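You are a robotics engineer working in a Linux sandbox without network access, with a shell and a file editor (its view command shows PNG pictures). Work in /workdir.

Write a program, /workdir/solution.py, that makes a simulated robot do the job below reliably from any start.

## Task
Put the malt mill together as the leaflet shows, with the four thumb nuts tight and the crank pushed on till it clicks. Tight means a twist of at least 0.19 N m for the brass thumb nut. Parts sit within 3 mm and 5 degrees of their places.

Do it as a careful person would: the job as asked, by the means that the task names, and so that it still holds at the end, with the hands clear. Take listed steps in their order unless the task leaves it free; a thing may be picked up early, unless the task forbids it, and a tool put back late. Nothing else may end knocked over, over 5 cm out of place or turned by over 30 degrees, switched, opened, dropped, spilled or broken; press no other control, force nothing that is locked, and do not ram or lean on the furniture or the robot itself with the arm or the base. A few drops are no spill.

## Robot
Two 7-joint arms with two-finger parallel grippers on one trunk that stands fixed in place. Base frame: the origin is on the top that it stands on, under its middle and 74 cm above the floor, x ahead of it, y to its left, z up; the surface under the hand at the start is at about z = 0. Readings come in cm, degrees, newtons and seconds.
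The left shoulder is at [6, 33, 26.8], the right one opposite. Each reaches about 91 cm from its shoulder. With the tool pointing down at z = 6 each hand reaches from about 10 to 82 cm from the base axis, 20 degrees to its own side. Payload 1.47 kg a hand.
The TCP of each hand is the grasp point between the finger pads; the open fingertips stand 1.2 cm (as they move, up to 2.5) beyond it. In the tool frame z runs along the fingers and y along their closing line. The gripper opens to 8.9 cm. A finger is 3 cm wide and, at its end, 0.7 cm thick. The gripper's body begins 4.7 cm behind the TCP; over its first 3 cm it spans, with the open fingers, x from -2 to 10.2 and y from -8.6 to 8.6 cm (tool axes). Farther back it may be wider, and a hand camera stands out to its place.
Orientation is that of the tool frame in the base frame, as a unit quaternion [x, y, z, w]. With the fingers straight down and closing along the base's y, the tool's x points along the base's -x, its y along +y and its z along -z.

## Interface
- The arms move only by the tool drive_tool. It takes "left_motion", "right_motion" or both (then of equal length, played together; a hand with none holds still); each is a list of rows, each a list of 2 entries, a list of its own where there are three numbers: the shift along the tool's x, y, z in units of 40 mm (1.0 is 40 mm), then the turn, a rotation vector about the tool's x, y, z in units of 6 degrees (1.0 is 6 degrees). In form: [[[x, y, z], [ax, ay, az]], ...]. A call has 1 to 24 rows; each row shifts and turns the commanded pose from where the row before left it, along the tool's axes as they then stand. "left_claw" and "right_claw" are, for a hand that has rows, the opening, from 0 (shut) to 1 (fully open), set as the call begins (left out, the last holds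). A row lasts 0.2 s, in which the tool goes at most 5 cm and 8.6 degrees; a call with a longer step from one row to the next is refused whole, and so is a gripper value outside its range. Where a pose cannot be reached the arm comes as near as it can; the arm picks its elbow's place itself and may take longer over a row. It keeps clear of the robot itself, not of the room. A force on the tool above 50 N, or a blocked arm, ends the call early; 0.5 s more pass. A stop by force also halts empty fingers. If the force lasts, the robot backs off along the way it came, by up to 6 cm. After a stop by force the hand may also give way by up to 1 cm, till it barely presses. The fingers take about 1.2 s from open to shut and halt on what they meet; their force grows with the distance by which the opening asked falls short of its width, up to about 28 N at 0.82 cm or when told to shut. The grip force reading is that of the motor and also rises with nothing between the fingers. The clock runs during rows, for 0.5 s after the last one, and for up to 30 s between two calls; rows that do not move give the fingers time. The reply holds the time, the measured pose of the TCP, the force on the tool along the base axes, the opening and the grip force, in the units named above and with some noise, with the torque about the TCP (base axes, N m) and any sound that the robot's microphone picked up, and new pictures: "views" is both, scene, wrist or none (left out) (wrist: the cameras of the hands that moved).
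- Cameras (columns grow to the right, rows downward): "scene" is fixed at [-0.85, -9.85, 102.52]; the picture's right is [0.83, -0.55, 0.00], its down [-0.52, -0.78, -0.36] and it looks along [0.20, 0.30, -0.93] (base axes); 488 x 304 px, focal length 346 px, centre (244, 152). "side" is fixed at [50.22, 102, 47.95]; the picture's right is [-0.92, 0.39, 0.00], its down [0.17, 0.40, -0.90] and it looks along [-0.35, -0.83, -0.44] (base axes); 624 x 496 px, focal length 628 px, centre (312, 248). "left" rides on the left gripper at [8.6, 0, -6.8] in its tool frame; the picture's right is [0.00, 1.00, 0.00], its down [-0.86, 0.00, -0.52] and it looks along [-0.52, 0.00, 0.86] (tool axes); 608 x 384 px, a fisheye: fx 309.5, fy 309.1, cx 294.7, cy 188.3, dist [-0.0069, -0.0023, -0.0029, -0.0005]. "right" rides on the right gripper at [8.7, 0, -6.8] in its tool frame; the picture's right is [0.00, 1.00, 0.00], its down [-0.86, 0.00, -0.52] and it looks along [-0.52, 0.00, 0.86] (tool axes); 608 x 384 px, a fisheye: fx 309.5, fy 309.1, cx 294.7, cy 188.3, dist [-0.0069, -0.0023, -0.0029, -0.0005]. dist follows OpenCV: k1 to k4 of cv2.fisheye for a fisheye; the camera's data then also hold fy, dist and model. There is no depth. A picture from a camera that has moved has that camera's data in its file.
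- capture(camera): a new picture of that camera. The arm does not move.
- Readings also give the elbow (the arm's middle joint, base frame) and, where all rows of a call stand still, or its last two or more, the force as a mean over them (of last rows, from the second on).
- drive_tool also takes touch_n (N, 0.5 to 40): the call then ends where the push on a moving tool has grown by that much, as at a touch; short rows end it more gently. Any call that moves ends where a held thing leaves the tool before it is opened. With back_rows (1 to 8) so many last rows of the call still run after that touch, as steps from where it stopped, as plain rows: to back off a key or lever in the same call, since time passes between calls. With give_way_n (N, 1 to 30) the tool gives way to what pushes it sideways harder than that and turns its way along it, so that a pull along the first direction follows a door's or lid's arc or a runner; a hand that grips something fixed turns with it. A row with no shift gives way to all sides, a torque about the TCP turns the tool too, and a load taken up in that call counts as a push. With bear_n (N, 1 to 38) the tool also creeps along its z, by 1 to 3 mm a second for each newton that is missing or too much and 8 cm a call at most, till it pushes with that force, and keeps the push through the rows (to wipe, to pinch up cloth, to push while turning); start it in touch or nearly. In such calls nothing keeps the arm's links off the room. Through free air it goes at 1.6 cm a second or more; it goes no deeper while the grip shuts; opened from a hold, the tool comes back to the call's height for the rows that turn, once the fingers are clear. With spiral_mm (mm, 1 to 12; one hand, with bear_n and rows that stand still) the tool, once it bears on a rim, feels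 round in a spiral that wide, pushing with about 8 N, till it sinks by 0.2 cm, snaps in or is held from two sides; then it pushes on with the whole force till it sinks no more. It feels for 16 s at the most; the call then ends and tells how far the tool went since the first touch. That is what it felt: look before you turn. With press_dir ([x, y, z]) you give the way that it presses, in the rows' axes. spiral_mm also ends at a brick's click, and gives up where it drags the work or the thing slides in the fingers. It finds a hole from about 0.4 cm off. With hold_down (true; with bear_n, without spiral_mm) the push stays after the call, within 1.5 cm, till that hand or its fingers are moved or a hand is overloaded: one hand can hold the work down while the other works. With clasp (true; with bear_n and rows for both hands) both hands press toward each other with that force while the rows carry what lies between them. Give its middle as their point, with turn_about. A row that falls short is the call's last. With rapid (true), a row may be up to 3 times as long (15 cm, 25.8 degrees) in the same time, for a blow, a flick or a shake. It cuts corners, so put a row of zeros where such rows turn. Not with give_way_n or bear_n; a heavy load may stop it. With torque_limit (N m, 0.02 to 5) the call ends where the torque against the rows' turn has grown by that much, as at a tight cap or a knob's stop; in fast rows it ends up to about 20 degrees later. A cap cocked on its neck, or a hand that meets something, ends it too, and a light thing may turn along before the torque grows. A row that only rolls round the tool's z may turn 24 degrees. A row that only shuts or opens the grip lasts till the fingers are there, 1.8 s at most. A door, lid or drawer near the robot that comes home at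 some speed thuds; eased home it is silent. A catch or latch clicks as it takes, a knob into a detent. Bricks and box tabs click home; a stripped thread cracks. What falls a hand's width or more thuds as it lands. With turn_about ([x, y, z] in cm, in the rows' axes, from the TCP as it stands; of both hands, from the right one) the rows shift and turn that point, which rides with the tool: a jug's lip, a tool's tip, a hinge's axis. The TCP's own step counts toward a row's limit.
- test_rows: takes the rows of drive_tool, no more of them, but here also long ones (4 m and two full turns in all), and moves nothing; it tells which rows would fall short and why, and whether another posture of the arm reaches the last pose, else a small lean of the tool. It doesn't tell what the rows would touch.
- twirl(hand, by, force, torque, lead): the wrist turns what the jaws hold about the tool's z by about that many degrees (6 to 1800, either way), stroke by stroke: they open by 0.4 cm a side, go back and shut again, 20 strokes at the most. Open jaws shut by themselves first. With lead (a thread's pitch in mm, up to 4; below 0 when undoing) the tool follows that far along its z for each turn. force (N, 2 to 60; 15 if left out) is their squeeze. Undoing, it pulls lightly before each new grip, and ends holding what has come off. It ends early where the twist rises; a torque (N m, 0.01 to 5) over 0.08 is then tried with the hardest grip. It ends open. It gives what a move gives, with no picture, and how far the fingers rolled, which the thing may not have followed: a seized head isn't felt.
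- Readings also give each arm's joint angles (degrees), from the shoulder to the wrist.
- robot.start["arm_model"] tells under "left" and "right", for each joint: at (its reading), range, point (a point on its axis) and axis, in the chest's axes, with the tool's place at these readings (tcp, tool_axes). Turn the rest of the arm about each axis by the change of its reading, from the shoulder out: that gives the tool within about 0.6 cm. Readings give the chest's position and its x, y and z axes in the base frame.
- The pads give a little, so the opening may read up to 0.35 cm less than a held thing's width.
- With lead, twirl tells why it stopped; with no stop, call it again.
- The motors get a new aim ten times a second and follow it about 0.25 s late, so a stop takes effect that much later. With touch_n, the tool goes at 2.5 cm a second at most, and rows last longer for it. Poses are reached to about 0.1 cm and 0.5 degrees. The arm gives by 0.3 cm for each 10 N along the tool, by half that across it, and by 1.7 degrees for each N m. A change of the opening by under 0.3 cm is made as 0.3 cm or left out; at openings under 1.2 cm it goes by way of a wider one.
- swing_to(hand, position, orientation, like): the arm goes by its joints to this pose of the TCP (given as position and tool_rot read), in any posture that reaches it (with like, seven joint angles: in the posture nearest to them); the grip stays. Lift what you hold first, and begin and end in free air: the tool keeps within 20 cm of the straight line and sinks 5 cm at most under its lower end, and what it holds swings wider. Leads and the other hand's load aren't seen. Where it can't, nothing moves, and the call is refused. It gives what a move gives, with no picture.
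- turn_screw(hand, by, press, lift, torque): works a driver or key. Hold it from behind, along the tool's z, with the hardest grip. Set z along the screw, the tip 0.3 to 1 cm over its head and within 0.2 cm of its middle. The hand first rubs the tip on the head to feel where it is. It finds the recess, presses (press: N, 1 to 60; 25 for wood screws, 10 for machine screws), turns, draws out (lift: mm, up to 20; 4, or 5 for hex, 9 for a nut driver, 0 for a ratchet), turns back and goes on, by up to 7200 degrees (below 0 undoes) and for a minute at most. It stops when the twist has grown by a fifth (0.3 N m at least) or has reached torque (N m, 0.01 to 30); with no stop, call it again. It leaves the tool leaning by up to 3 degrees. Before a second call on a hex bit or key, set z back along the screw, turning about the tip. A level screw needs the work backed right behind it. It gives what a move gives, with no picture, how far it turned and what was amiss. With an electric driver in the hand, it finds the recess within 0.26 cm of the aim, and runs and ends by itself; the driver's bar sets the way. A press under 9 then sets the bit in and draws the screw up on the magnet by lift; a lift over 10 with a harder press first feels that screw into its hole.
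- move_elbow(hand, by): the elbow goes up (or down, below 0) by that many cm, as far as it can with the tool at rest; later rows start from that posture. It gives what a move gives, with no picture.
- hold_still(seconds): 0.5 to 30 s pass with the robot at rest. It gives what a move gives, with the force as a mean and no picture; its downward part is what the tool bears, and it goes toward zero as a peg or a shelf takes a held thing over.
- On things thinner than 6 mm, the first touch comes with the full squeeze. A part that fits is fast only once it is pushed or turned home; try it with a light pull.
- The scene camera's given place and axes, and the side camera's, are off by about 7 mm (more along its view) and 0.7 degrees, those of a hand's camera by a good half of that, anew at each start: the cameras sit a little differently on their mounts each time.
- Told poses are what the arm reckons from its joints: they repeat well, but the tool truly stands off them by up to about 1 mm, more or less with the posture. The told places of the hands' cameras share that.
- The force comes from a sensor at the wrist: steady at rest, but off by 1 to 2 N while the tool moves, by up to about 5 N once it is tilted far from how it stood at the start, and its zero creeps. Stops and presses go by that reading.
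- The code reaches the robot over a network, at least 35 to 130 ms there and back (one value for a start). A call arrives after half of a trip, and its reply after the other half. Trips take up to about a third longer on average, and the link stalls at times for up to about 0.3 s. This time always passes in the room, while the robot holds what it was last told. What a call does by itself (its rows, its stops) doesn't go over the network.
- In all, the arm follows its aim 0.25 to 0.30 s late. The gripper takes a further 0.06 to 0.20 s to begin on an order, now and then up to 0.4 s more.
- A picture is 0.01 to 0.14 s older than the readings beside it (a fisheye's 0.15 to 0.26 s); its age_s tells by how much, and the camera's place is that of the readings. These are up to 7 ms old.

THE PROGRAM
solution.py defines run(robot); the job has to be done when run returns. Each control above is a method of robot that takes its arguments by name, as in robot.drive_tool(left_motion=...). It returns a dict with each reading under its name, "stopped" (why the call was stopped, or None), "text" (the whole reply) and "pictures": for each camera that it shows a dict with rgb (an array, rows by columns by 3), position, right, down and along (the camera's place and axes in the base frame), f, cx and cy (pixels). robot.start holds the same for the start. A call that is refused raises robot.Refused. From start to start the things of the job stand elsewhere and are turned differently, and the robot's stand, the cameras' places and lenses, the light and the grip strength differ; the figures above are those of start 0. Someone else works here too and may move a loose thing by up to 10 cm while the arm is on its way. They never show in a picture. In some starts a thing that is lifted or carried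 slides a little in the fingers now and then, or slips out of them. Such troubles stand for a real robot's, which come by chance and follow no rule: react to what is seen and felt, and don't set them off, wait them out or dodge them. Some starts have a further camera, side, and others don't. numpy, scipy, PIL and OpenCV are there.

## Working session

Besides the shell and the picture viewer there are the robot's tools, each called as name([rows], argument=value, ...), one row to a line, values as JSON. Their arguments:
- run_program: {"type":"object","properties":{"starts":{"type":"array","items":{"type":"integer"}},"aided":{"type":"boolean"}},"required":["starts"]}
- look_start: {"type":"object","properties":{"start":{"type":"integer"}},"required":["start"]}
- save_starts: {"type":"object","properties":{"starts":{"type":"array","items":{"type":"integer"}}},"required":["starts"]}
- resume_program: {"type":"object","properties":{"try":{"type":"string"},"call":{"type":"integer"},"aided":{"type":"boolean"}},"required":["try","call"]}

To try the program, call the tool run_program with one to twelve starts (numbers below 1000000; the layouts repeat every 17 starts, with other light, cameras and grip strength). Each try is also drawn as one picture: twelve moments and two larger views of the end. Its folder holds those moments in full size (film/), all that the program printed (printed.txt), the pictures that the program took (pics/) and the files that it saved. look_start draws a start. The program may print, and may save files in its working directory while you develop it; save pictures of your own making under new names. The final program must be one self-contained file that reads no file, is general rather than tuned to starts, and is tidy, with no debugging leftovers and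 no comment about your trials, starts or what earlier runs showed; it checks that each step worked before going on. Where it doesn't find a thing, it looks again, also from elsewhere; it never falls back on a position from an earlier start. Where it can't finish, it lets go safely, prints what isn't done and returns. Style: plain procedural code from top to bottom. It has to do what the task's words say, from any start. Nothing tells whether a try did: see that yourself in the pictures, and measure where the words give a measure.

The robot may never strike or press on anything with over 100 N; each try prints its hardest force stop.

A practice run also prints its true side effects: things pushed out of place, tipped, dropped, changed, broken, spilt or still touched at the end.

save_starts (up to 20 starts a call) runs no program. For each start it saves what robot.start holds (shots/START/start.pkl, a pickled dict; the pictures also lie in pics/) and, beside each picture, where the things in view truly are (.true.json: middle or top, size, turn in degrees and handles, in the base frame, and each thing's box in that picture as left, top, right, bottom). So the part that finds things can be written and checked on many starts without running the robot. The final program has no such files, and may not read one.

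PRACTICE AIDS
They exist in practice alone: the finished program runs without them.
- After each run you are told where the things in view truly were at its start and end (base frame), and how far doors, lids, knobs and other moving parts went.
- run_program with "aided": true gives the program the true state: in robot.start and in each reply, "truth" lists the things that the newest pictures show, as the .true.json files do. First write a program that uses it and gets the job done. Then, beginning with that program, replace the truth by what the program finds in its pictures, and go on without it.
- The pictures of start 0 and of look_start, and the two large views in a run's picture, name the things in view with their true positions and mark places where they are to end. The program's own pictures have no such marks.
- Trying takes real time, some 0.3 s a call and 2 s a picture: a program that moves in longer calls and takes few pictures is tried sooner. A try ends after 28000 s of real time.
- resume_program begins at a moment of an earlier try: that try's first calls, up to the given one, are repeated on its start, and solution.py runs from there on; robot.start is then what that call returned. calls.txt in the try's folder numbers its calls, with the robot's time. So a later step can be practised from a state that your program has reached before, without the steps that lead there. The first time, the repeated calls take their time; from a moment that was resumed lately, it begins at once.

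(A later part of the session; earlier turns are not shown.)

```bash
cd /workdir; mkdir -p dev v; cat > dev/tbl.py <<'E'
import json,glob,pickle
for s in range(17):
    d={}
    for f in glob.glob(f'shots/{s}/pics/*.true.json'):
        for t in json.load(open(f))['things']:
            d[(t['name'],tuple(t['centre']))]=t
    st=pickle.load(open(f'shots/{s}/start.pkl','rb'))
    print('==',s,list(st['pictures']),st['left_position'],st['right_position'],st['pictures']['scene']['position'],st['pictures']['scene']['rgb'].shape,st['pictures']['left']['rgb'].shape)
    for k in sorted(d):
        t=d[k]; print('  ',t['name'],t['centre'],t['size'],t['yaw'],t['tilt'])
E
python3 dev/tbl.py
```

```text
== 0 ['scene', 'right', 'left', 'side'] [41.49, 44.45, 31.84] [46.26, 1.04, 29.14] [ -0.85  -9.85 102.52] (304, 488, 3) (384, 608, 3)
   black bearing bar [36.1, 38.5, 1.4] [1.6, 12.4, 2.8] -100.0 0
   black bearing bar [36.3, 33.8, 1.4] [1.6, 12.4, 2.8] 90.0 0
   brass thumb nut [5.8, 10.8, 0.9] [2.6, 2.5, 1.7] -66.0 0
   brass thumb nut [5.9, -7.8, 0.9] [2.6, 2.5, 1.7] 116.0 0
   brass thumb nut [10.0, 16.8, 0.9] [2.6, 2.5, 1.7] -28.0 0
   brass thumb nut [17.0, 7.4, 0.9] [2.6, 2.5, 1.7] 160.0 0
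   bronze bearing block [17.9, 45.5, 1.1] [1.6, 12.4, 2.2] 85.0 0
   bronze bearing block [20.6, 33.4, 1.1] [1.6, 12.4, 2.2] -56.0 0
   grain hopper [40.4, 54.5, 5.0] [17.0, 12.8, 10.0] 32.0 0
   long drive roller [21.9, -10.5, 2.2] [3.0, 3.0, 20.0] 169.0 90
   mill frame [33.3, 16.6, 7.3] [17.0, 15.0, 14.6] 94.0 0
   mill leaflet [59.1, 22.0, 13.3] [42.0, 19.3, 26.5] -90.0 0
   red banded airlock [42.2, 68.5, 5.5] [3.4, 3.4, 9.4] 90.0 0
   red handled crank [41.3, -3.8, 1.2] [9.8, 2.4, 9.2] -25.0 90
   roller cradle [25.5, -10.0, 1.1] [13.2, 12.0, 2.3] -101.0 0
   short idler roller [29.0, -10.7, 2.2] [3.0, 3.0, 17.6] 169.0 90
== 1 ['scene', 'right', 'left', 'side'] [33.28, 32.16, 36.03] [46.22, -0.51, 27.74] [ -6.79  21.87 101.62] (304, 488, 3) (384, 608, 3)
   black bearing bar [39.3, 8.0, 1.4] [1.6, 12.4, 2.8] 87.0 0
   black bearing bar [39.7, 39.9, 1.4] [1.6, 12.4, 2.8] -66.0 0
   brass thumb nut [8.1, 24.7, 0.9] [2.6, 2.5, 1.7] 27.0 0
   brass thumb nut [23.5, 33.8, 0.9] [2.6, 2.5, 1.7] 90.0 0
   brass thumb nut [30.3, 35.9, 0.9] [2.6, 2.5, 1.7] -126.0 0
   brass thumb nut [43.7, 16.2, 0.9] [2.6, 2.5, 1.7] -84.0 0
   bronze bearing block [9.2, 12.5, 1.1] [1.6, 12.4, 2.2] -33.0 0
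   bronze bearing block [42.6, 28.6, 1.1] [1.6, 12.4, 2.2] -8.0 0
   grain hopper [42.4, 52.2, 5.0] [17.0, 12.8, 10.0] -1.0 0
   long drive roller [17.9, -5.7, 2.2] [3.0, 3.0, 20.0] -167.0 90
   mill frame [27.8, 21.1, 7.3] [17.0, 15.0, 14.6] 3.0 0
   mill leaflet [59.0, 20.8, 13.3] [42.0, 19.3, 26.5] -89.0 0
   red handled crank [36.0, -10.0, 1.2] [9.8, 2.4, 9.2] 9.0 90
   roller cradle [21.0, -3.7, 1.1] [13.2, 12.0, 2.3] -77.0 0
   short idler roller [24.4, -2.9, 2.2] [3.0, 3.0, 17.6] -167.0 90
== 2 ['scene', 'right', 'left', 'side'] [33.11, 41.89, 35.38] [38.55, 6.78, 34.7] [  7.87  15.24 106.4 ] (304, 488, 3) (384, 608, 3)
   black bearing bar [32.6, 40.0, 1.4] [1.6, 12.4, 2.8] -86.0 0
   black bearing bar [42.3, 58.3, 1.4] [1.6, 12.4, 2.8] 166.0 0
   brass thumb nut [7.6, 23.1, 0.9] [2.6, 2.5, 1.7] -161.0 0
   brass thumb nut [10.4, 0.6, 0.9] [2.6, 2.5, 1.7] -173.0 0
   brass thumb nut [29.9, 15.4, 0.9] [2.6, 2.5, 1.7] 59.0 0
   brass thumb nut [37.0, 26.1, 0.9] [2.6, 2.5, 1.7] 178.0 0
   bronze bearing block [13.6, 40.1, 1.1] [1.6, 12.4, 2.2] -88.0 0
   bronze bearing block [33.6, 46.3, 1.1] [1.6, 12.4, 2.2] -93.0 0
   grain hopper [19.3, 58.0, 5.0] [17.0, 12.8, 10.0] -14.0 0
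   long drive roller [19.6, -3.7, 2.2] [3.0, 3.0, 20.0] -175.0 90
   mill frame [22.4, 28.0, 7.3] [17.0, 15.0, 14.6] -85.0 0
   mill leaflet [58.8, 26.3, 13.3] [42.0, 19.3, 26.5] -87.0 0
   red banded airlock [42.2, 73.5, 5.5] [3.4, 3.4, 9.4] 90.0 0
   red handled crank [40.1, 6.9, 1.2] [9.8, 2.4, 9.2] 20.0 90
   roller cradle [22.9, -2.2, 1.1] [13.2, 12.0, 2.3] -85.0 0
   short idler roller [26.5, -1.9, 2.2] [3.0, 3.0, 17.6] -175.0 90
== 3 ['scene', 'right', 'left', 'side'] [37.03, 52.34, 31.05] [46.27, 1.8, 32.42] [  8.71  21.22 104.94] (304, 488, 3) (384, 608, 3)
   black bearing bar [33.7, 28.6, 1.4] [1.6, 12.4, 2.8] -123.0 0
   black bearing bar [40.1, 16.1, 1.4] [1.6, 12.4, 2.8] -62.0 0
   brass thumb nut [12.6, 4.6, 0.9] [2.6, 2.5, 1.7] 84.0 0
   brass thumb nut [29.4, 7.4, 0.9] [2.6, 2.5, 1.7] -82.0 0
   brass thumb nut [37.0, 37.2, 0.9] [2.6, 2.5, 1.7] -95.0 0
   brass thumb nut [43.5, 22.8, 0.9] [2.6, 2.5, 1.7] -11.0 0
   bronze bearing block [23.7, 40.8, 1.1] [1.6, 12.4, 2.2] 50.0 0
   bronze bearing block [42.6, 32.9, 1.1] [1.6, 12.4, 2.2] -177.0 0
   grain hopper [30.0, 53.9, 5.0] [17.0, 12.8, 10.0] -178.0 0
   long drive roller [21.6, -8.0, 2.2] [3.0, 3.0, 20.0] -178.0 90
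   mill frame [18.4, 19.1, 7.3] [17.0, 15.0, 14.6] 93.0 0
   mill leaflet [60.0, 21.5, 13.3] [42.0, 19.3, 26.5] -90.0 0
   red banded airlock [42.2, 68.5, 5.5] [3.4, 3.4, 9.4] 90.0 0
   red handled crank [38.9, 1.8, 1.2] [9.8, 2.4, 9.2] -2.0 90
   short idler roller [28.5, -6.6, 2.2] [3.0, 3.0, 17.6] -178.0 90
   white airlock bell [34.7, 68.5, 2.1] [2.2, 2.1, 4.2] 90.0 0
== 4 ['scene', 'right', 'left', 'side'] [39.44, 50.48, 27.2] [46.21, -2.5, 36.71] [ 39.52  23.94 107.79] (304, 488, 3) (384, 608, 3)
   black bearing bar [37.0, 36.0, 1.4] [1.6, 12.4, 2.8] -46.0 0
   black bearing bar [42.5, 10.0, 1.4] [1.6, 12.4, 2.8] -31.0 0
   blue banded airlock [42.2, 75.5, 5.5] [3.4, 3.4, 9.4] 90.0 0
   brass thumb nut [12.6, 5.1, 0.9] [2.6, 2.5, 1.7] -86.0 0
   brass thumb nut [15.0, 25.2, 0.9] [2.6, 2.5, 1.7] 175.0 0
   brass thumb nut [44.2, 26.5, 0.9] [2.6, 2.5, 1.7] -106.0 0
   brass thumb nut [51.8, -3.8, 0.9] [2.6, 2.5, 1.7] 4.0 0
   bronze bearing block [6.5, 19.6, 1.1] [1.6, 12.4, 2.2] -142.0 0
   bronze bearing block [20.9, 38.3, 1.1] [1.6, 12.4, 2.2] 25.0 0
   grain hopper [34.4, 55.3, 5.0] [17.0, 12.8, 10.0] 155.0 0
   long drive roller [18.2, -10.6, 2.2] [3.0, 3.0, 20.0] -170.0 90
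   mill frame [28.5, 20.1, 7.3] [17.0, 15.0, 14.6] -93.0 0
   red banded airlock [42.2, 68.5, 5.5] [3.4, 3.4, 9.4] 90.0 0
   red handled crank [35.2, -9.4, 1.2] [9.8, 2.4, 9.2] -2.0 90
   short idler roller [24.9, -8.2, 2.2] [3.0, 3.0, 17.6] -170.0 90
   white airlock bell [34.7, 68.5, 2.1] [2.2, 2.1, 4.2] 90.0 0
== 5 ['scene', 'right', 'left', 'side'] [38.23, 51.43, 29.71] [45.94, 5.44, 27.2] [  4.05  -9.27 102.48] (304, 488, 3) (384, 608, 3)
   black bearing bar [41.8, 51.5, 1.4] [1.6, 12.4, 2.8] -1.0 0
   black bearing bar [42.1, 17.8, 1.4] [1.6, 12.4, 2.8] -171.0 0
   brass thumb nut [7.7, -0.3, 0.9] [2.6, 2.5, 1.7] -142.0 0
   brass thumb nut [12.3, 19.7, 0.9] [2.6, 2.5, 1.7] -63.0 0
   brass thumb nut [20.3, 35.4, 0.9] [2.6, 2.5, 1.7] -107.0 0
   brass thumb nut [40.7, 6.7, 0.9] [2.6, 2.5, 1.7] 167.0 0
   bronze bearing block [29.3, 29.8, 1.1] [1.6, 12.4, 2.2] -5.0 0
   bronze bearing block [33.5, 39.9, 1.1] [1.6, 12.4, 2.2] -89.0 0
   grain hopper [29.0, 54.1, 5.0] [17.0, 12.8, 10.0] -118.0 0
   long drive roller [21.0, -9.4, 2.2] [3.0, 3.0, 20.0] -167.0 90
   mill frame [25.5, 13.3, 7.3] [17.0, 15.0, 14.6] -174.0 0
   mill leaflet [56.5, 15.9, 13.3] [42.0, 19.3, 26.5] -90.0 0
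   red banded airlock [42.2, 68.5, 5.5] [3.4, 3.4, 9.4] 90.0 0
   red handled crank [40.0, -3.0, 1.2] [9.8, 2.4, 9.2] 4.0 90
   short idler roller [27.6, -6.7, 2.2] [3.0, 3.0, 17.6] -167.0 90
   white airlock bell [34.7, 68.5, 2.1] [2.2, 2.1, 4.2] 90.0 0
== 6 ['scene', 'right', 'left', 'side'] [38.68, 41.74, 33.11] [46.18, 2.73, 34.97] [  0.33   5.45 105.54] (304, 488, 3) (384, 608, 3)
   black bearing bar [18.6, 51.5, 1.4] [1.6, 12.4, 2.8] -163.0 0
   black bearing bar [31.6, 40.6, 1.4] [1.6, 12.4, 2.8] -102.0 0
   brass thumb nut [5.6, 9.9, 0.9] [2.6, 2.5, 1.7] 134.0 0
   brass thumb nut [27.8, 8.7, 0.9] [2.6, 2.5, 1.7] -25.0 0
   brass thumb nut [39.9, 26.9, 0.9] [2.6, 2.5, 1.7] -146.0 0
   brass thumb nut [45.3, -1.6, 0.9] [2.6, 2.5, 1.7] -3.0 0
   bronze bearing block [7.8, 19.7, 1.1] [1.6, 12.4, 2.2] 16.0 0
   bronze bearing block [33.8, 28.8, 1.1] [1.6, 12.4, 2.2] 6.0 0
   grain hopper [38.3, 56.5, 5.0] [17.0, 12.8, 10.0] 6.0 0
   long drive roller [10.3, -4.9, 2.2] [3.0, 3.0, 20.0] -173.0 90
   mill frame [21.4, 24.7, 7.3] [17.0, 15.0, 14.6] -97.0 0
   mill leaflet [55.3, 24.2, 13.3] [42.0, 19.3, 26.5] -90.0 0
   red banded airlock [37.2, 73.5, 5.5] [3.4, 3.4, 9.4] 90.0 0
   red handled crank [37.6, 7.7, 1.2] [9.8, 2.4, 9.2] 2.0 90
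   short idler roller [17.1, -2.8, 2.2] [3.0, 3.0, 17.6] -173.0 90
== 7 ['scene', 'right', 'left', 'side'] [44.31, 42.85, 28.53] [38.94, 4.13, 31.19] [-11.84  -0.61 140.02] (304, 488, 3) (384, 608, 3)
   black bearing bar [31.1, 44.4, 1.4] [1.6, 12.4, 2.8] -86.0 0
   black bearing bar [45.8, 50.5, 1.4] [1.6, 12.4, 2.8] -4.0 0
   brass thumb nut [7.0, 8.2, 0.9] [2.6, 2.5, 1.7] 63.0 0
   brass thumb nut [12.1, 13.7, 0.9] [2.6, 2.5, 1.7] 133.0 0
   brass thumb nut [31.6, 14.7, 0.9] [2.6, 2.5, 1.7] 136.0 0
   brass thumb nut [41.2, 41.5, 0.9] [2.6, 2.5, 1.7] 159.0 0
   bronze bearing block [15.9, 41.8, 1.1] [1.6, 12.4, 2.2] -118.0 0
   bronze bearing block [42.5, 19.9, 1.1] [1.6, 12.4, 2.2] -23.0 0
   grain hopper [29.9, 56.9, 5.0] [17.0, 12.8, 10.0] 177.0 0
   long drive roller [21.6, 0.2, 2.2] [3.0, 3.0, 20.0] -179.0 90
   mill frame [27.7, 27.0, 7.3] [17.0, 15.0, 14.6] -93.0 0
   mill leaflet [59.1, 27.0, 13.3] [42.0, 19.3, 26.5] -90.0 0
   red banded airlock [42.2, 73.5, 5.5] [3.4, 3.4, 9.4] 90.0 0
   red handled crank [39.9, -2.8, 1.2] [9.8, 2.4, 9.2] -15.0 90
   roller cradle [25.0, 1.4, 1.1] [13.2, 12.0, 2.3] -89.0 0
   short idler roller [28.6, 1.5, 2.2] [3.0, 3.0, 17.6] -179.0 90
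== 8 ['scene', 'right', 'left', 'side'] [35.06, 37.38, 32.99] [46.26, -0.07, 31.7] [ 28.53  29.94 146.44] (304, 488, 3) (384, 608, 3)
   black bearing bar [10.2, 49.0, 1.4] [1.6, 12.4, 2.8] 91.0 0
   black bearing bar [36.4, 45.1, 1.4] [1.6, 12.4, 2.8] -117.0 0
   brass thumb nut [-1.8, 7.4, 0.9] [2.6, 2.5, 1.7] 107.0 0
   brass thumb nut [28.8, 12.5, 0.9] [2.6, 2.5, 1.7] -77.0 0
   brass thumb nut [32.6, 7.3, 0.9] [2.6, 2.5, 1.7] -3.0 0
   brass thumb nut [43.1, 0.8, 0.9] [2.6, 2.5, 1.7] 53.0 0
   bronze bearing block [6.7, 40.8, 1.1] [1.6, 12.4, 2.2] -80.0 0
   bronze bearing block [7.3, 20.5, 1.1] [1.6, 12.4, 2.2] 179.0 0
   grain hopper [37.8, 60.0, 5.0] [17.0, 12.8, 10.0] -26.0 0
   long drive roller [14.7, 2.4, 2.2] [3.0, 3.0, 20.0] -180.0 90
   mill frame [26.6, 27.1, 7.3] [17.0, 15.0, 14.6] 116.0 0
   mill leaflet [54.1, 27.0, 13.3] [42.0, 19.3, 26.5] -90.0 0
   red handled crank [32.7, -3.8, 1.2] [9.8, 2.4, 9.2] 9.0 90
   roller cradle [18.1, 3.7, 1.1] [13.2, 12.0, 2.3] -90.0 0
   short idler roller [21.7, 3.7, 2.2] [3.0, 3.0, 17.6] -180.0 90
== 9 ['scene', 'right', 'left', 'side'] [36.51, 28.4, 34.11] [46.23, -3.08, 27.93] [ 12.2   27.25 145.09] (304, 488, 3) (384, 608, 3)
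   black bearing bar [36.8, 35.3, 1.4] [1.6, 12.4, 2.8] -67.0 0
   black bearing bar [37.2, 47.6, 1.4] [1.6, 12.4, 2.8] 178.0 0
   brass thumb nut [13.1, -16.0, 0.9] [2.6, 2.5, 1.7] -108.0 0
   brass thumb nut [36.3, -14.4, 0.9] [2.6, 2.5, 1.7] -81.0 0
   brass thumb nut [36.4, -1.5, 0.9] [2.6, 2.5, 1.7] -164.0 0
   brass thumb nut [43.6, 13.2, 0.9] [2.6, 2.5, 1.7] -78.0 0
   bronze bearing block [11.9, 12.1, 1.1] [1.6, 12.4, 2.2] -58.0 0
   bronze bearing block [21.7, 36.5, 1.1] [1.6, 12.4, 2.2] -87.0 0
   grain hopper [22.2, 51.3, 5.0] [17.0, 12.8, 10.0] 17.0 0
   long drive roller [21.4, -10.8, 2.2] [3.0, 3.0, 20.0] 179.0 90
   mill frame [30.4, 18.0, 7.3] [17.0, 15.0, 14.6] -96.0 0
   mill leaflet [58.8, 23.9, 13.3] [42.0, 19.3, 26.5] -88.0 0
   red handled crank [48.1, -8.8, 1.2] [9.8, 2.4, 9.2] -13.0 90
   roller cradle [24.9, -9.7, 1.1] [13.2, 12.0, 2.3] -91.0 0
   short idler roller [28.4, -9.8, 2.2] [3.0, 3.0, 17.6] 179.0 90
== 10 ['scene', 'right', 'left', 'side'] [36.31, 28.7, 34.35] [38.92, -4.27, 30.07] [  6.41   7.27 106.3 ] (304, 488, 3) (384, 608, 3)
   black bearing bar [37.9, 36.1, 1.4] [1.6, 12.4, 2.8] -85.0 0
   black bearing bar [39.1, 30.7, 1.4] [1.6, 12.4, 2.8] -78.0 0
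   brass thumb nut [18.1, 1.0, 0.9] [2.6, 2.5, 1.7] -102.0 0
   brass thumb nut [39.9, -2.6, 0.9] [2.6, 2.5, 1.7] 123.0 0
   brass thumb nut [40.9, 14.1, 0.9] [2.6, 2.5, 1.7] -176.0 0
   brass thumb nut [45.9, 15.5, 0.9] [2.6, 2.5, 1.7] -93.0 0
   bronze bearing block [5.1, 20.8, 1.1] [1.6, 12.4, 2.2] 79.0 0
   bronze bearing block [13.5, 10.7, 1.1] [1.6, 12.4, 2.2] 17.0 0
   grain hopper [37.3, 46.9, 5.0] [17.0, 12.8, 10.0] -11.0 0
   long drive roller [13.6, -13.7, 2.2] [3.0, 3.0, 20.0] -179.0 90
   mill frame [29.7, 16.8, 7.3] [17.0, 15.0, 14.6] -94.0 0
   mill leaflet [60.1, 14.6, 13.3] [42.0, 19.3, 26.5] -89.0 0
   red handled crank [30.7, -12.9, 1.2] [9.8, 2.4, 9.2] 12.0 90
   roller cradle [17.0, -12.5, 1.1] [13.2, 12.0, 2.3] -89.0 0
   short idler roller [20.6, -12.4, 2.2] [3.0, 3.0, 17.6] -179.0 90
== 11 ['scene', 'right', 'left', 'side'] [34.17, 46.13, 36.98] [45.59, 7.94, 27.26] [  4.54  -4.32 105.73] (304, 488, 3) (384, 608, 3)
   black bearing bar [36.5, 10.0, 1.4] [1.6, 12.4, 2.8] -155.0 0
   black bearing bar [40.9, 31.6, 1.4] [1.6, 12.4, 2.8] -136.0 0
   brass thumb nut [11.3, 3.0, 0.9] [2.6, 2.5, 1.7] 135.0 0
   brass thumb nut [24.9, 10.4, 0.9] [2.6, 2.5, 1.7] -116.0 0
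   brass thumb nut [38.2, 20.9, 0.9] [2.6, 2.5, 1.7] 164.0 0
   brass thumb nut [43.9, 21.3, 0.9] [2.6, 2.5, 1.7] 53.0 0
   bronze bearing block [22.5, 41.2, 1.1] [1.6, 12.4, 2.2] -99.0 0
   bronze bearing block [23.1, 36.5, 1.1] [1.6, 12.4, 2.2] -92.0 0
   grain hopper [22.7, 54.5, 5.0] [17.0, 12.8, 10.0] 28.0 0
   long drive roller [20.8, -6.7, 2.2] [3.0, 3.0, 20.0] -165.0 90
   mill frame [22.5, 23.0, 7.3] [17.0, 15.0, 14.6] 82.0 0
   mill leaflet [58.2, 22.2, 13.3] [42.0, 19.3, 26.5] -88.0 0
   red banded airlock [42.2, 68.5, 5.5] [3.4, 3.4, 9.4] 90.0 0
   red handled crank [41.8, -8.2, 1.2] [9.8, 2.4, 9.2] -20.0 90
   roller cradle [23.8, -4.7, 1.1] [13.2, 12.0, 2.3] -75.0 0
   short idler roller [27.2, -3.8, 2.2] [3.0, 3.0, 17.6] -165.0 90
== 12 ['scene', 'right', 'left', 'side'] [35.58, 49.63, 31.89] [38.69, 6.12, 29.1] [ -6.29  -0.62 104.23] (304, 488, 3) (384, 608, 3)
   black bearing bar [22.9, 35.0, 1.4] [1.6, 12.4, 2.8] 83.0 0
   black bearing bar [46.4, 44.5, 1.4] [1.6, 12.4, 2.8] 179.0 0
   brass thumb nut [7.1, 3.6, 0.9] [2.6, 2.5, 1.7] 80.0 0
   brass thumb nut [31.2, -17.0, 0.9] [2.6, 2.5, 1.7] 23.0 0
   brass thumb nut [34.1, 32.8, 0.9] [2.6, 2.5, 1.7] -119.0 0
   brass thumb nut [46.9, -3.8, 0.9] [2.6, 2.5, 1.7] -16.0 0
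   bronze bearing block [11.7, 17.4, 1.1] [1.6, 12.4, 2.2] -17.0 0
   bronze bearing block [14.6, 49.1, 1.1] [1.6, 12.4, 2.2] -4.0 0
   grain hopper [33.7, 48.9, 5.0] [17.0, 12.8, 10.0] 63.0 0
   long drive roller [17.9, -7.2, 2.2] [3.0, 3.0, 20.0] 178.0 90
   mill frame [26.8, 17.9, 7.3] [17.0, 15.0, 14.6] 180.0 0
   mill leaflet [59.4, 22.5, 13.3] [42.0, 19.3, 26.5] -87.0 0
   red banded airlock [42.2, 68.5, 5.5] [3.4, 3.4, 9.4] 90.0 0
   red handled crank [37.1, -1.2, 1.2] [9.8, 2.4, 9.2] 29.0 90
   short idler roller [24.9, -6.3, 2.2] [3.0, 3.0, 17.6] 178.0 90
   white airlock bell [34.7, 68.5, 2.1] [2.2, 2.1, 4.2] 90.0 0
== 13 ['scene', 'right', 'left', 'side'] [21.68, 69.88, 36.23] [46.2, 1.9, 34.19] [  1.56  13.8  116.49] (304, 488, 3) (384, 608, 3)
   black bearing bar [35.8, 28.9, 1.4] [1.6, 12.4, 2.8] -103.0 0
   black bearing bar [36.9, 36.6, 1.4] [1.6, 12.4, 2.8] -88.0 0
   blue dust cap [28.0, 68.5, 0.6] [4.1, 4.1, 1.2] 90.0 0
   brass thumb nut [5.2, 19.0, 0.9] [2.6, 2.5, 1.7] 164.0 0
   brass thumb nut [9.6, -0.9, 0.9] [2.6, 2.5, 1.7] -168.0 0
   brass thumb nut [14.5, 15.2, 0.9] [2.6, 2.5, 1.7] -63.0 0
   brass thumb nut [21.1, 23.7, 0.9] [2.6, 2.5, 1.7] 90.0 0
   bronze bearing block [21.5, 30.3, 1.1] [1.6, 12.4, 2.2] -66.0 0
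   bronze bearing block [21.5, 40.2, 1.1] [1.6, 12.4, 2.2] -105.0 0
   grain hopper [25.0, 52.3, 5.0] [17.0, 12.8, 10.0] -170.0 0
   long drive roller [22.2, -7.0, 2.2] [3.0, 3.0, 20.0] 171.0 90
   mill frame [29.5, 12.9, 7.3] [17.0, 15.0, 14.6] -178.0 0
   red bung [20.7, 75.5, 1.6] [3.9, 3.9, 3.2] 90.0 0
   red handled crank [40.4, -9.3, 1.2] [9.8, 2.4, 9.2] 17.0 90
   short idler roller [29.3, -7.0, 2.2] [3.0, 3.0, 17.6] 171.0 90
   yellow bung [20.7, 68.5, 1.6] [3.9, 3.9, 3.2] 90.0 0
== 14 ['scene', 'right', 'left', 'side'] [36.52, 48.61, 36.95] [38.98, 4.08, 28.78] [ 31.67  24.57 111.13] (304, 488, 3) (384, 608, 3)
   black bearing bar [37.1, 48.4, 1.4] [1.6, 12.4, 2.8] -80.0 0
   black bearing bar [43.8, 26.9, 1.4] [1.6, 12.4, 2.8] 142.0 0
   brass thumb nut [11.8, 8.3, 0.9] [2.6, 2.5, 1.7] -157.0 0
   brass thumb nut [13.0, 17.8, 0.9] [2.6, 2.5, 1.7] -152.0 0
   brass thumb nut [15.9, 23.1, 0.9] [2.6, 2.5, 1.7] 138.0 0
   brass thumb nut [30.6, 39.5, 0.9] [2.6, 2.5, 1.7] 136.0 0
   bronze bearing block [20.8, 44.6, 1.1] [1.6, 12.4, 2.2] -87.0 0
   bronze bearing block [44.4, 13.3, 1.1] [1.6, 12.4, 2.2] 7.0 0
   grain hopper [20.5, 57.2, 5.0] [17.0, 12.8, 10.0] 86.0 0
   long drive roller [21.1, -2.3, 2.2] [3.0, 3.0, 20.0] 169.0 90
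   mill frame [28.8, 25.7, 7.3] [17.0, 15.0, 14.6] -87.0 0
   mill leaflet [59.7, 30.7, 13.3] [42.0, 19.3, 26.5] -90.0 0
   red banded airlock [42.2, 73.5, 5.5] [3.4, 3.4, 9.4] 90.0 0
   red handled crank [46.4, -0.6, 1.2] [9.8, 2.4, 9.2] 13.0 90
   roller cradle [24.7, -1.8, 1.1] [13.2, 12.0, 2.3] -101.0 0
   short idler roller [28.2, -2.4, 2.2] [3.0, 3.0, 17.6] 169.0 90
== 15 ['scene', 'right', 'left', 'side'] [39.78, 23.62, 26.7] [38.2, -8.71, 33.75] [ -4.76  -9.27 105.18] (304, 488, 3) (384, 608, 3)
   black bearing bar [27.2, 34.6, 1.4] [1.6, 12.4, 2.8] -93.0 0
   black bearing bar [38.1, 20.7, 1.4] [1.6, 12.4, 2.8] 173.0 0
   brass thumb nut [6.2, -5.9, 0.9] [2.6, 2.5, 1.7] 83.0 0
   brass thumb nut [22.7, 1.9, 0.9] [2.6, 2.5, 1.7] 112.0 0
   brass thumb nut [29.8, -0.2, 0.9] [2.6, 2.5, 1.7] 174.0 0
   brass thumb nut [32.7, -11.0, 0.9] [2.6, 2.5, 1.7] -164.0 0
   bronze bearing block [10.2, 15.7, 1.1] [1.6, 12.4, 2.2] 137.0 0
   bronze bearing block [17.1, 43.1, 1.1] [1.6, 12.4, 2.2] 169.0 0
   grain hopper [33.0, 47.3, 5.0] [17.0, 12.8, 10.0] 161.0 0
   long drive roller [15.6, -13.8, 2.2] [3.0, 3.0, 20.0] 174.0 90
   mill frame [25.8, 14.9, 7.3] [17.0, 15.0, 14.6] -91.0 0
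   mill leaflet [54.1, 17.0, 13.3] [42.0, 19.3, 26.5] -90.0 0
   red handled crank [41.5, -11.0, 1.2] [9.8, 2.4, 9.2] -6.0 90
   roller cradle [19.1, -12.9, 1.1] [13.2, 12.0, 2.3] -96.0 0
   short idler roller [22.7, -13.3, 2.2] [3.0, 3.0, 17.6] 174.0 90
== 16 ['scene', 'right', 'left', 'side'] [34.46, 47.68, 36.98] [46.26, 0.11, 33.24] [  1.36  -9.65 102.9 ] (304, 488, 3) (384, 608, 3)
   black bearing bar [31.3, 36.5, 1.4] [1.6, 12.4, 2.8] -90.0 0
   black bearing bar [47.3, 30.8, 1.4] [1.6, 12.4, 2.8] 178.0 0
   brass thumb nut [5.3, 10.3, 0.9] [2.6, 2.5, 1.7] -70.0 0
   brass thumb nut [8.7, 22.9, 0.9] [2.6, 2.5, 1.7] -58.0 0
   brass thumb nut [26.8, 7.5, 0.9] [2.6, 2.5, 1.7] 27.0 0
   brass thumb nut [32.4, 8.2, 0.9] [2.6, 2.5, 1.7] 25.0 0
   bronze bearing block [8.7, 16.4, 1.1] [1.6, 12.4, 2.2] -89.0 0
   bronze bearing block [27.9, 46.7, 1.1] [1.6, 12.4, 2.2] -9.0 0
   grain hopper [39.6, 52.7, 5.0] [17.0, 12.8, 10.0] -96.0 0
   long drive roller [21.0, -9.9, 2.2] [3.0, 3.0, 20.0] 172.0 90
   mill frame [30.1, 23.4, 7.3] [17.0, 15.0, 14.6] 13.0 0
   mill leaflet [60.1, 10.4, 13.3] [42.0, 19.3, 26.5] -89.0 0
   red banded airlock [42.2, 68.5, 5.5] [3.4, 3.4, 9.4] 90.0 0
   red handled crank [42.4, 5.1, 1.2] [9.8, 2.4, 9.2] 18.0 90
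   roller cradle [24.5, -9.2, 1.1] [13.2, 12.0, 2.3] -98.0 0
   short idler roller [28.1, -9.7, 2.2] [3.0, 3.0, 17.6] 172.0 90
```

```bash
cd /workdir; cat > dev/up.py <<'E'
import sys,cv2
# up.py in out scale [x0 y0 x1 y1] [rot]
a=sys.argv
im=cv2.imread(a[1]); s=float(a[3])
if len(a)>=8:
    x0,y0,x1,y1=map(int,a[4:8]); im=im[y0:y1,x0:x1]
im=cv2.resize(im,None,fx=s,fy=s,interpolation=cv2.INTER_CUBIC)
if a[-1]=='rot': im=im[::-1,::-1]
cv2.imwrite(a[2],im)
E
python3 dev/up.py shots/0/pics/000_right.png v/a.png 4 290 110 608 384 rot
python3 dev/up.py shots/0/pics/000_side.png v/b.png 3 0 150 450 496
python3 dev/up.py shots/0/pics/000_scene.png v/c.png 3
python3 dev/up.py shots/0/pics/000_left.png v/d.png 2
```

```text
(no output)
```

View /workdir/v/a.png

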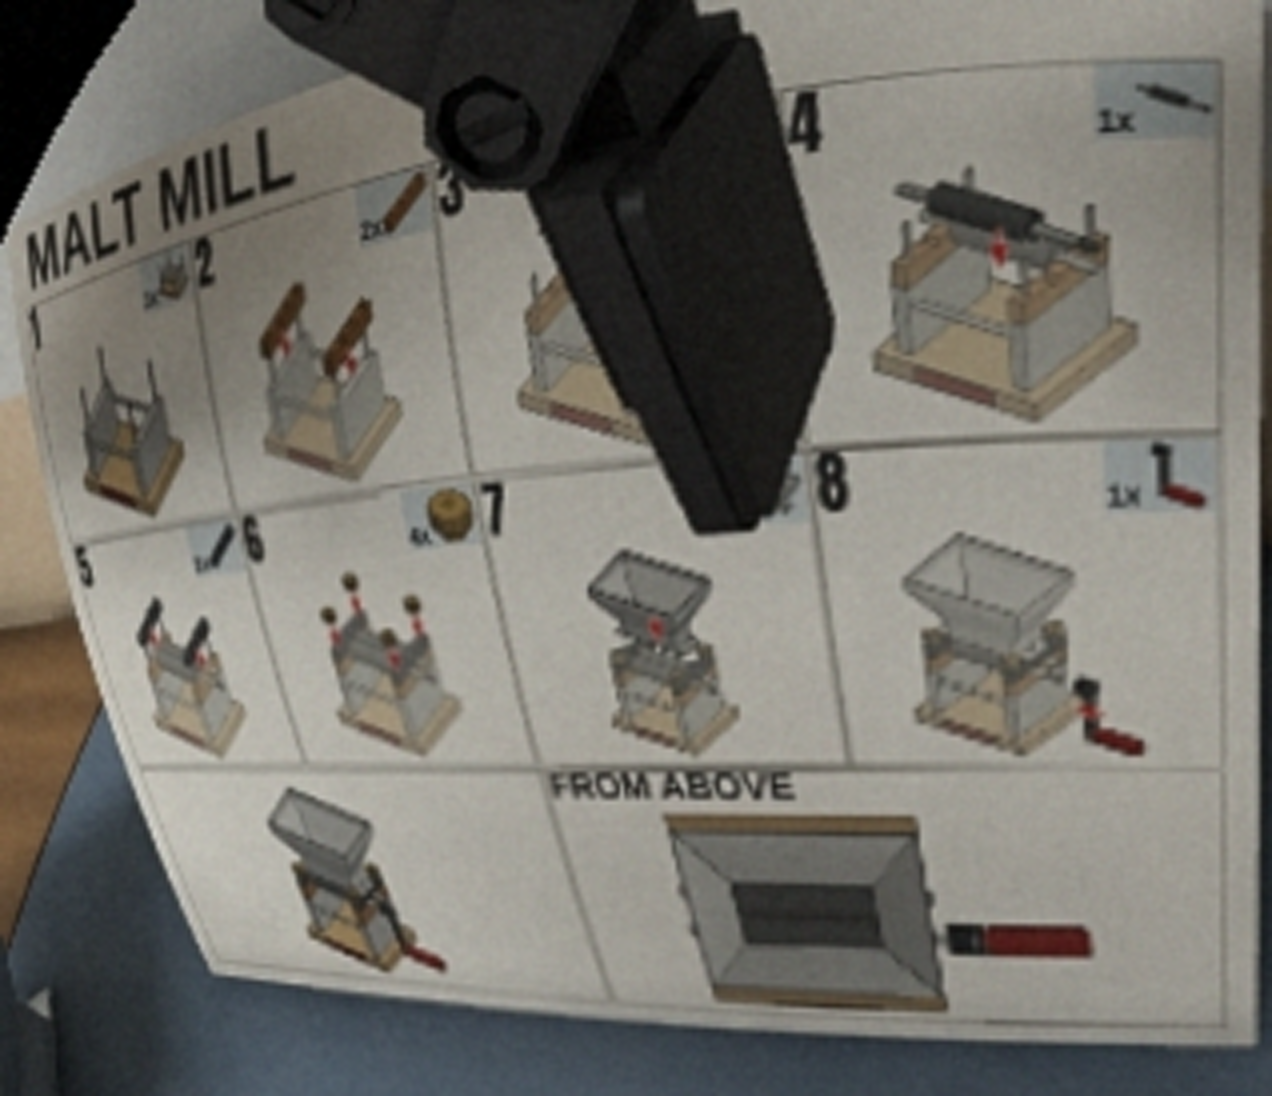

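View /workdir/v/b.png

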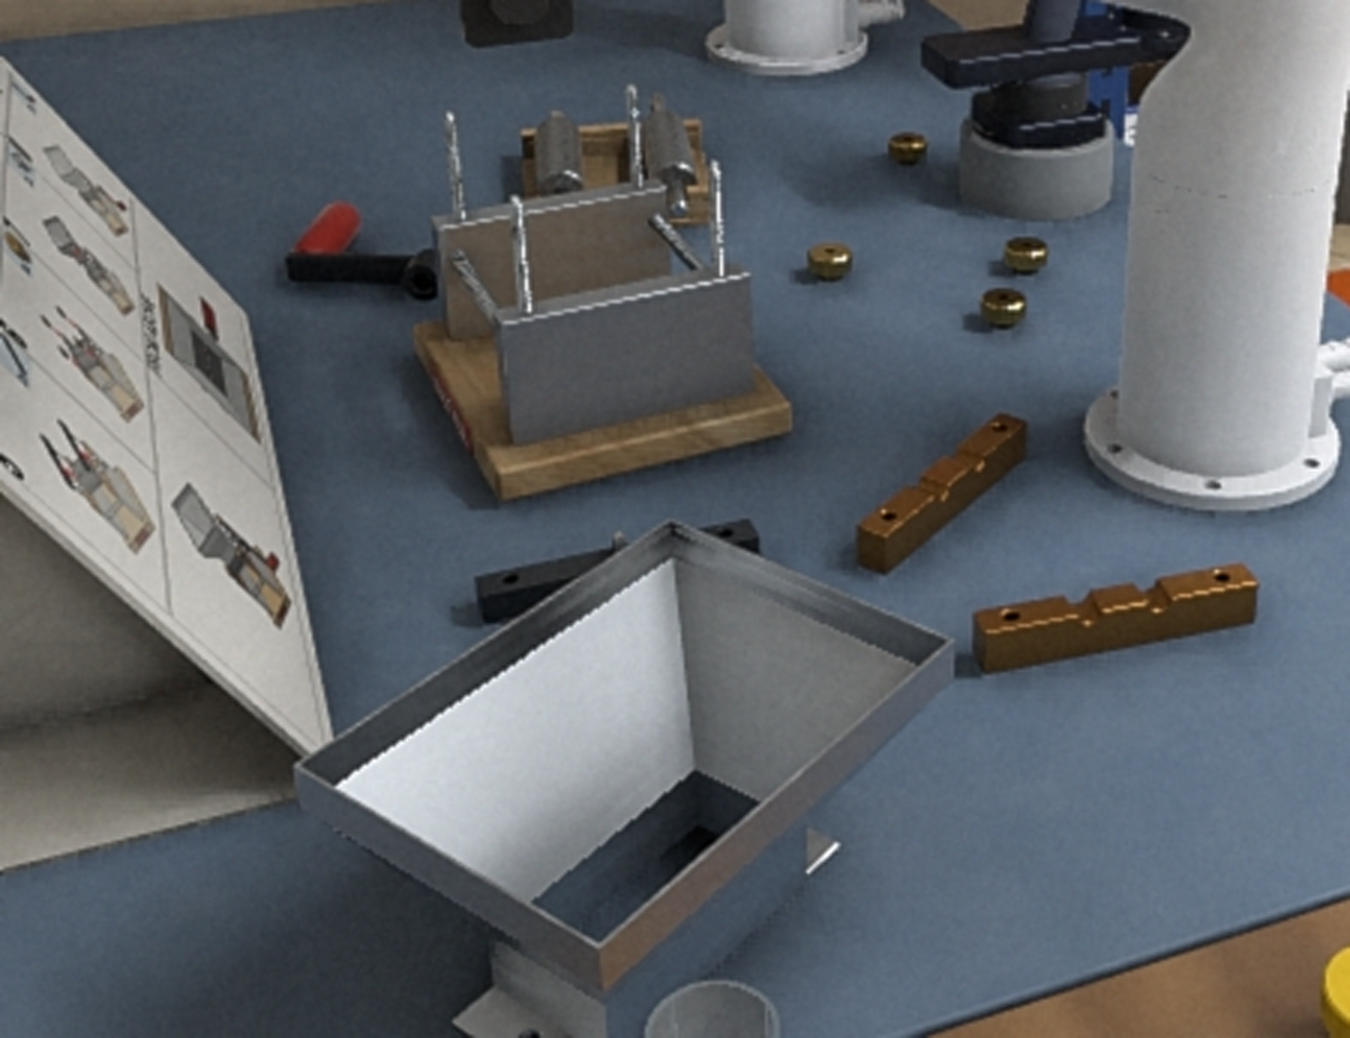

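View /workdir/v/c.png

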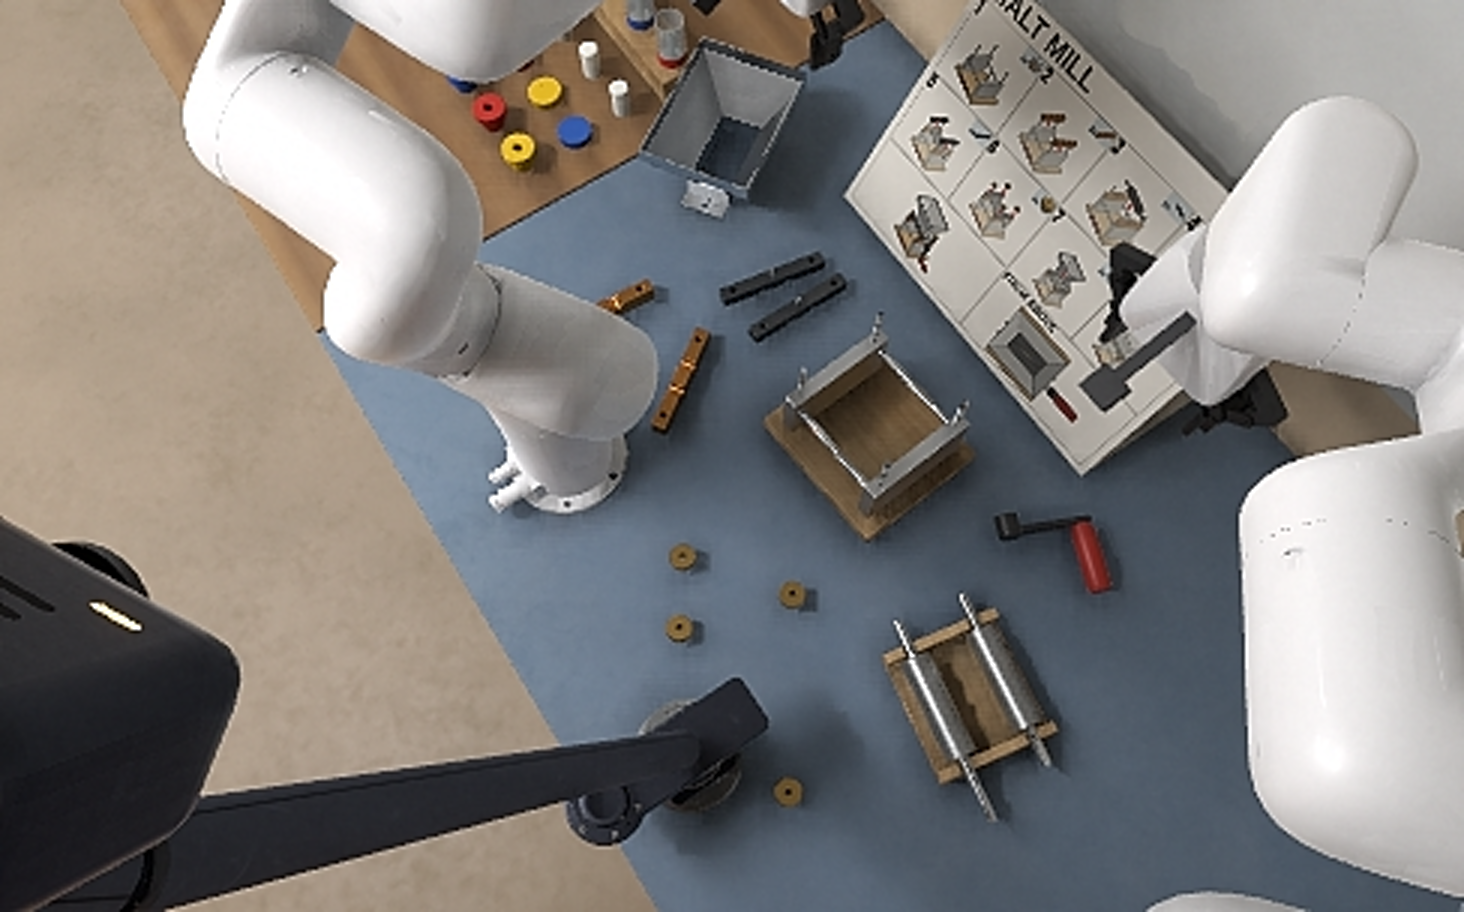

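```bash
cd /workdir; cat > dev/mont.py <<'E'
import sys,cv2,numpy as np
out=sys.argv[1]; n=int(sys.argv[2]); s=float(sys.argv[3])
ims=[]
for f in sys.argv[4:]:
    im=cv2.imread(f); im=cv2.resize(im,None,fx=s,fy=s,interpolation=cv2.INTER_CUBIC if s>1 else cv2.INTER_AREA)
    cv2.putText(im,f[-28:],(3,14),0,0.45,(0,255,255),1); ims.append(im)
h=max(i.shape[0] for i in ims); w=max(i.shape[1] for i in ims)
R=(len(ims)+n-1)//n
M=np.zeros((R*h,n*w,3),np.uint8)
for k,i in enumerate(ims): M[k//n*h:k//n*h+i.shape[0],k%n*w:k%n*w+i.shape[1]]=i
cv2.imwrite(out,M)
E
python3 dev/mont.py v/a.png 3 1.3 shots/{1,2,3,4,5,6,7,8,9}/pics/000_scene.png
python3 dev/mont.py v/b.png 3 1.3 shots/{10,11,12,13,14,15,16}/pics/000_scene.png
python3 dev/mont.py v/c.png 3 1 shots/{1,2,3,4,5,6,7,8,9}/pics/000_side.png

```

```text
(no output)
```

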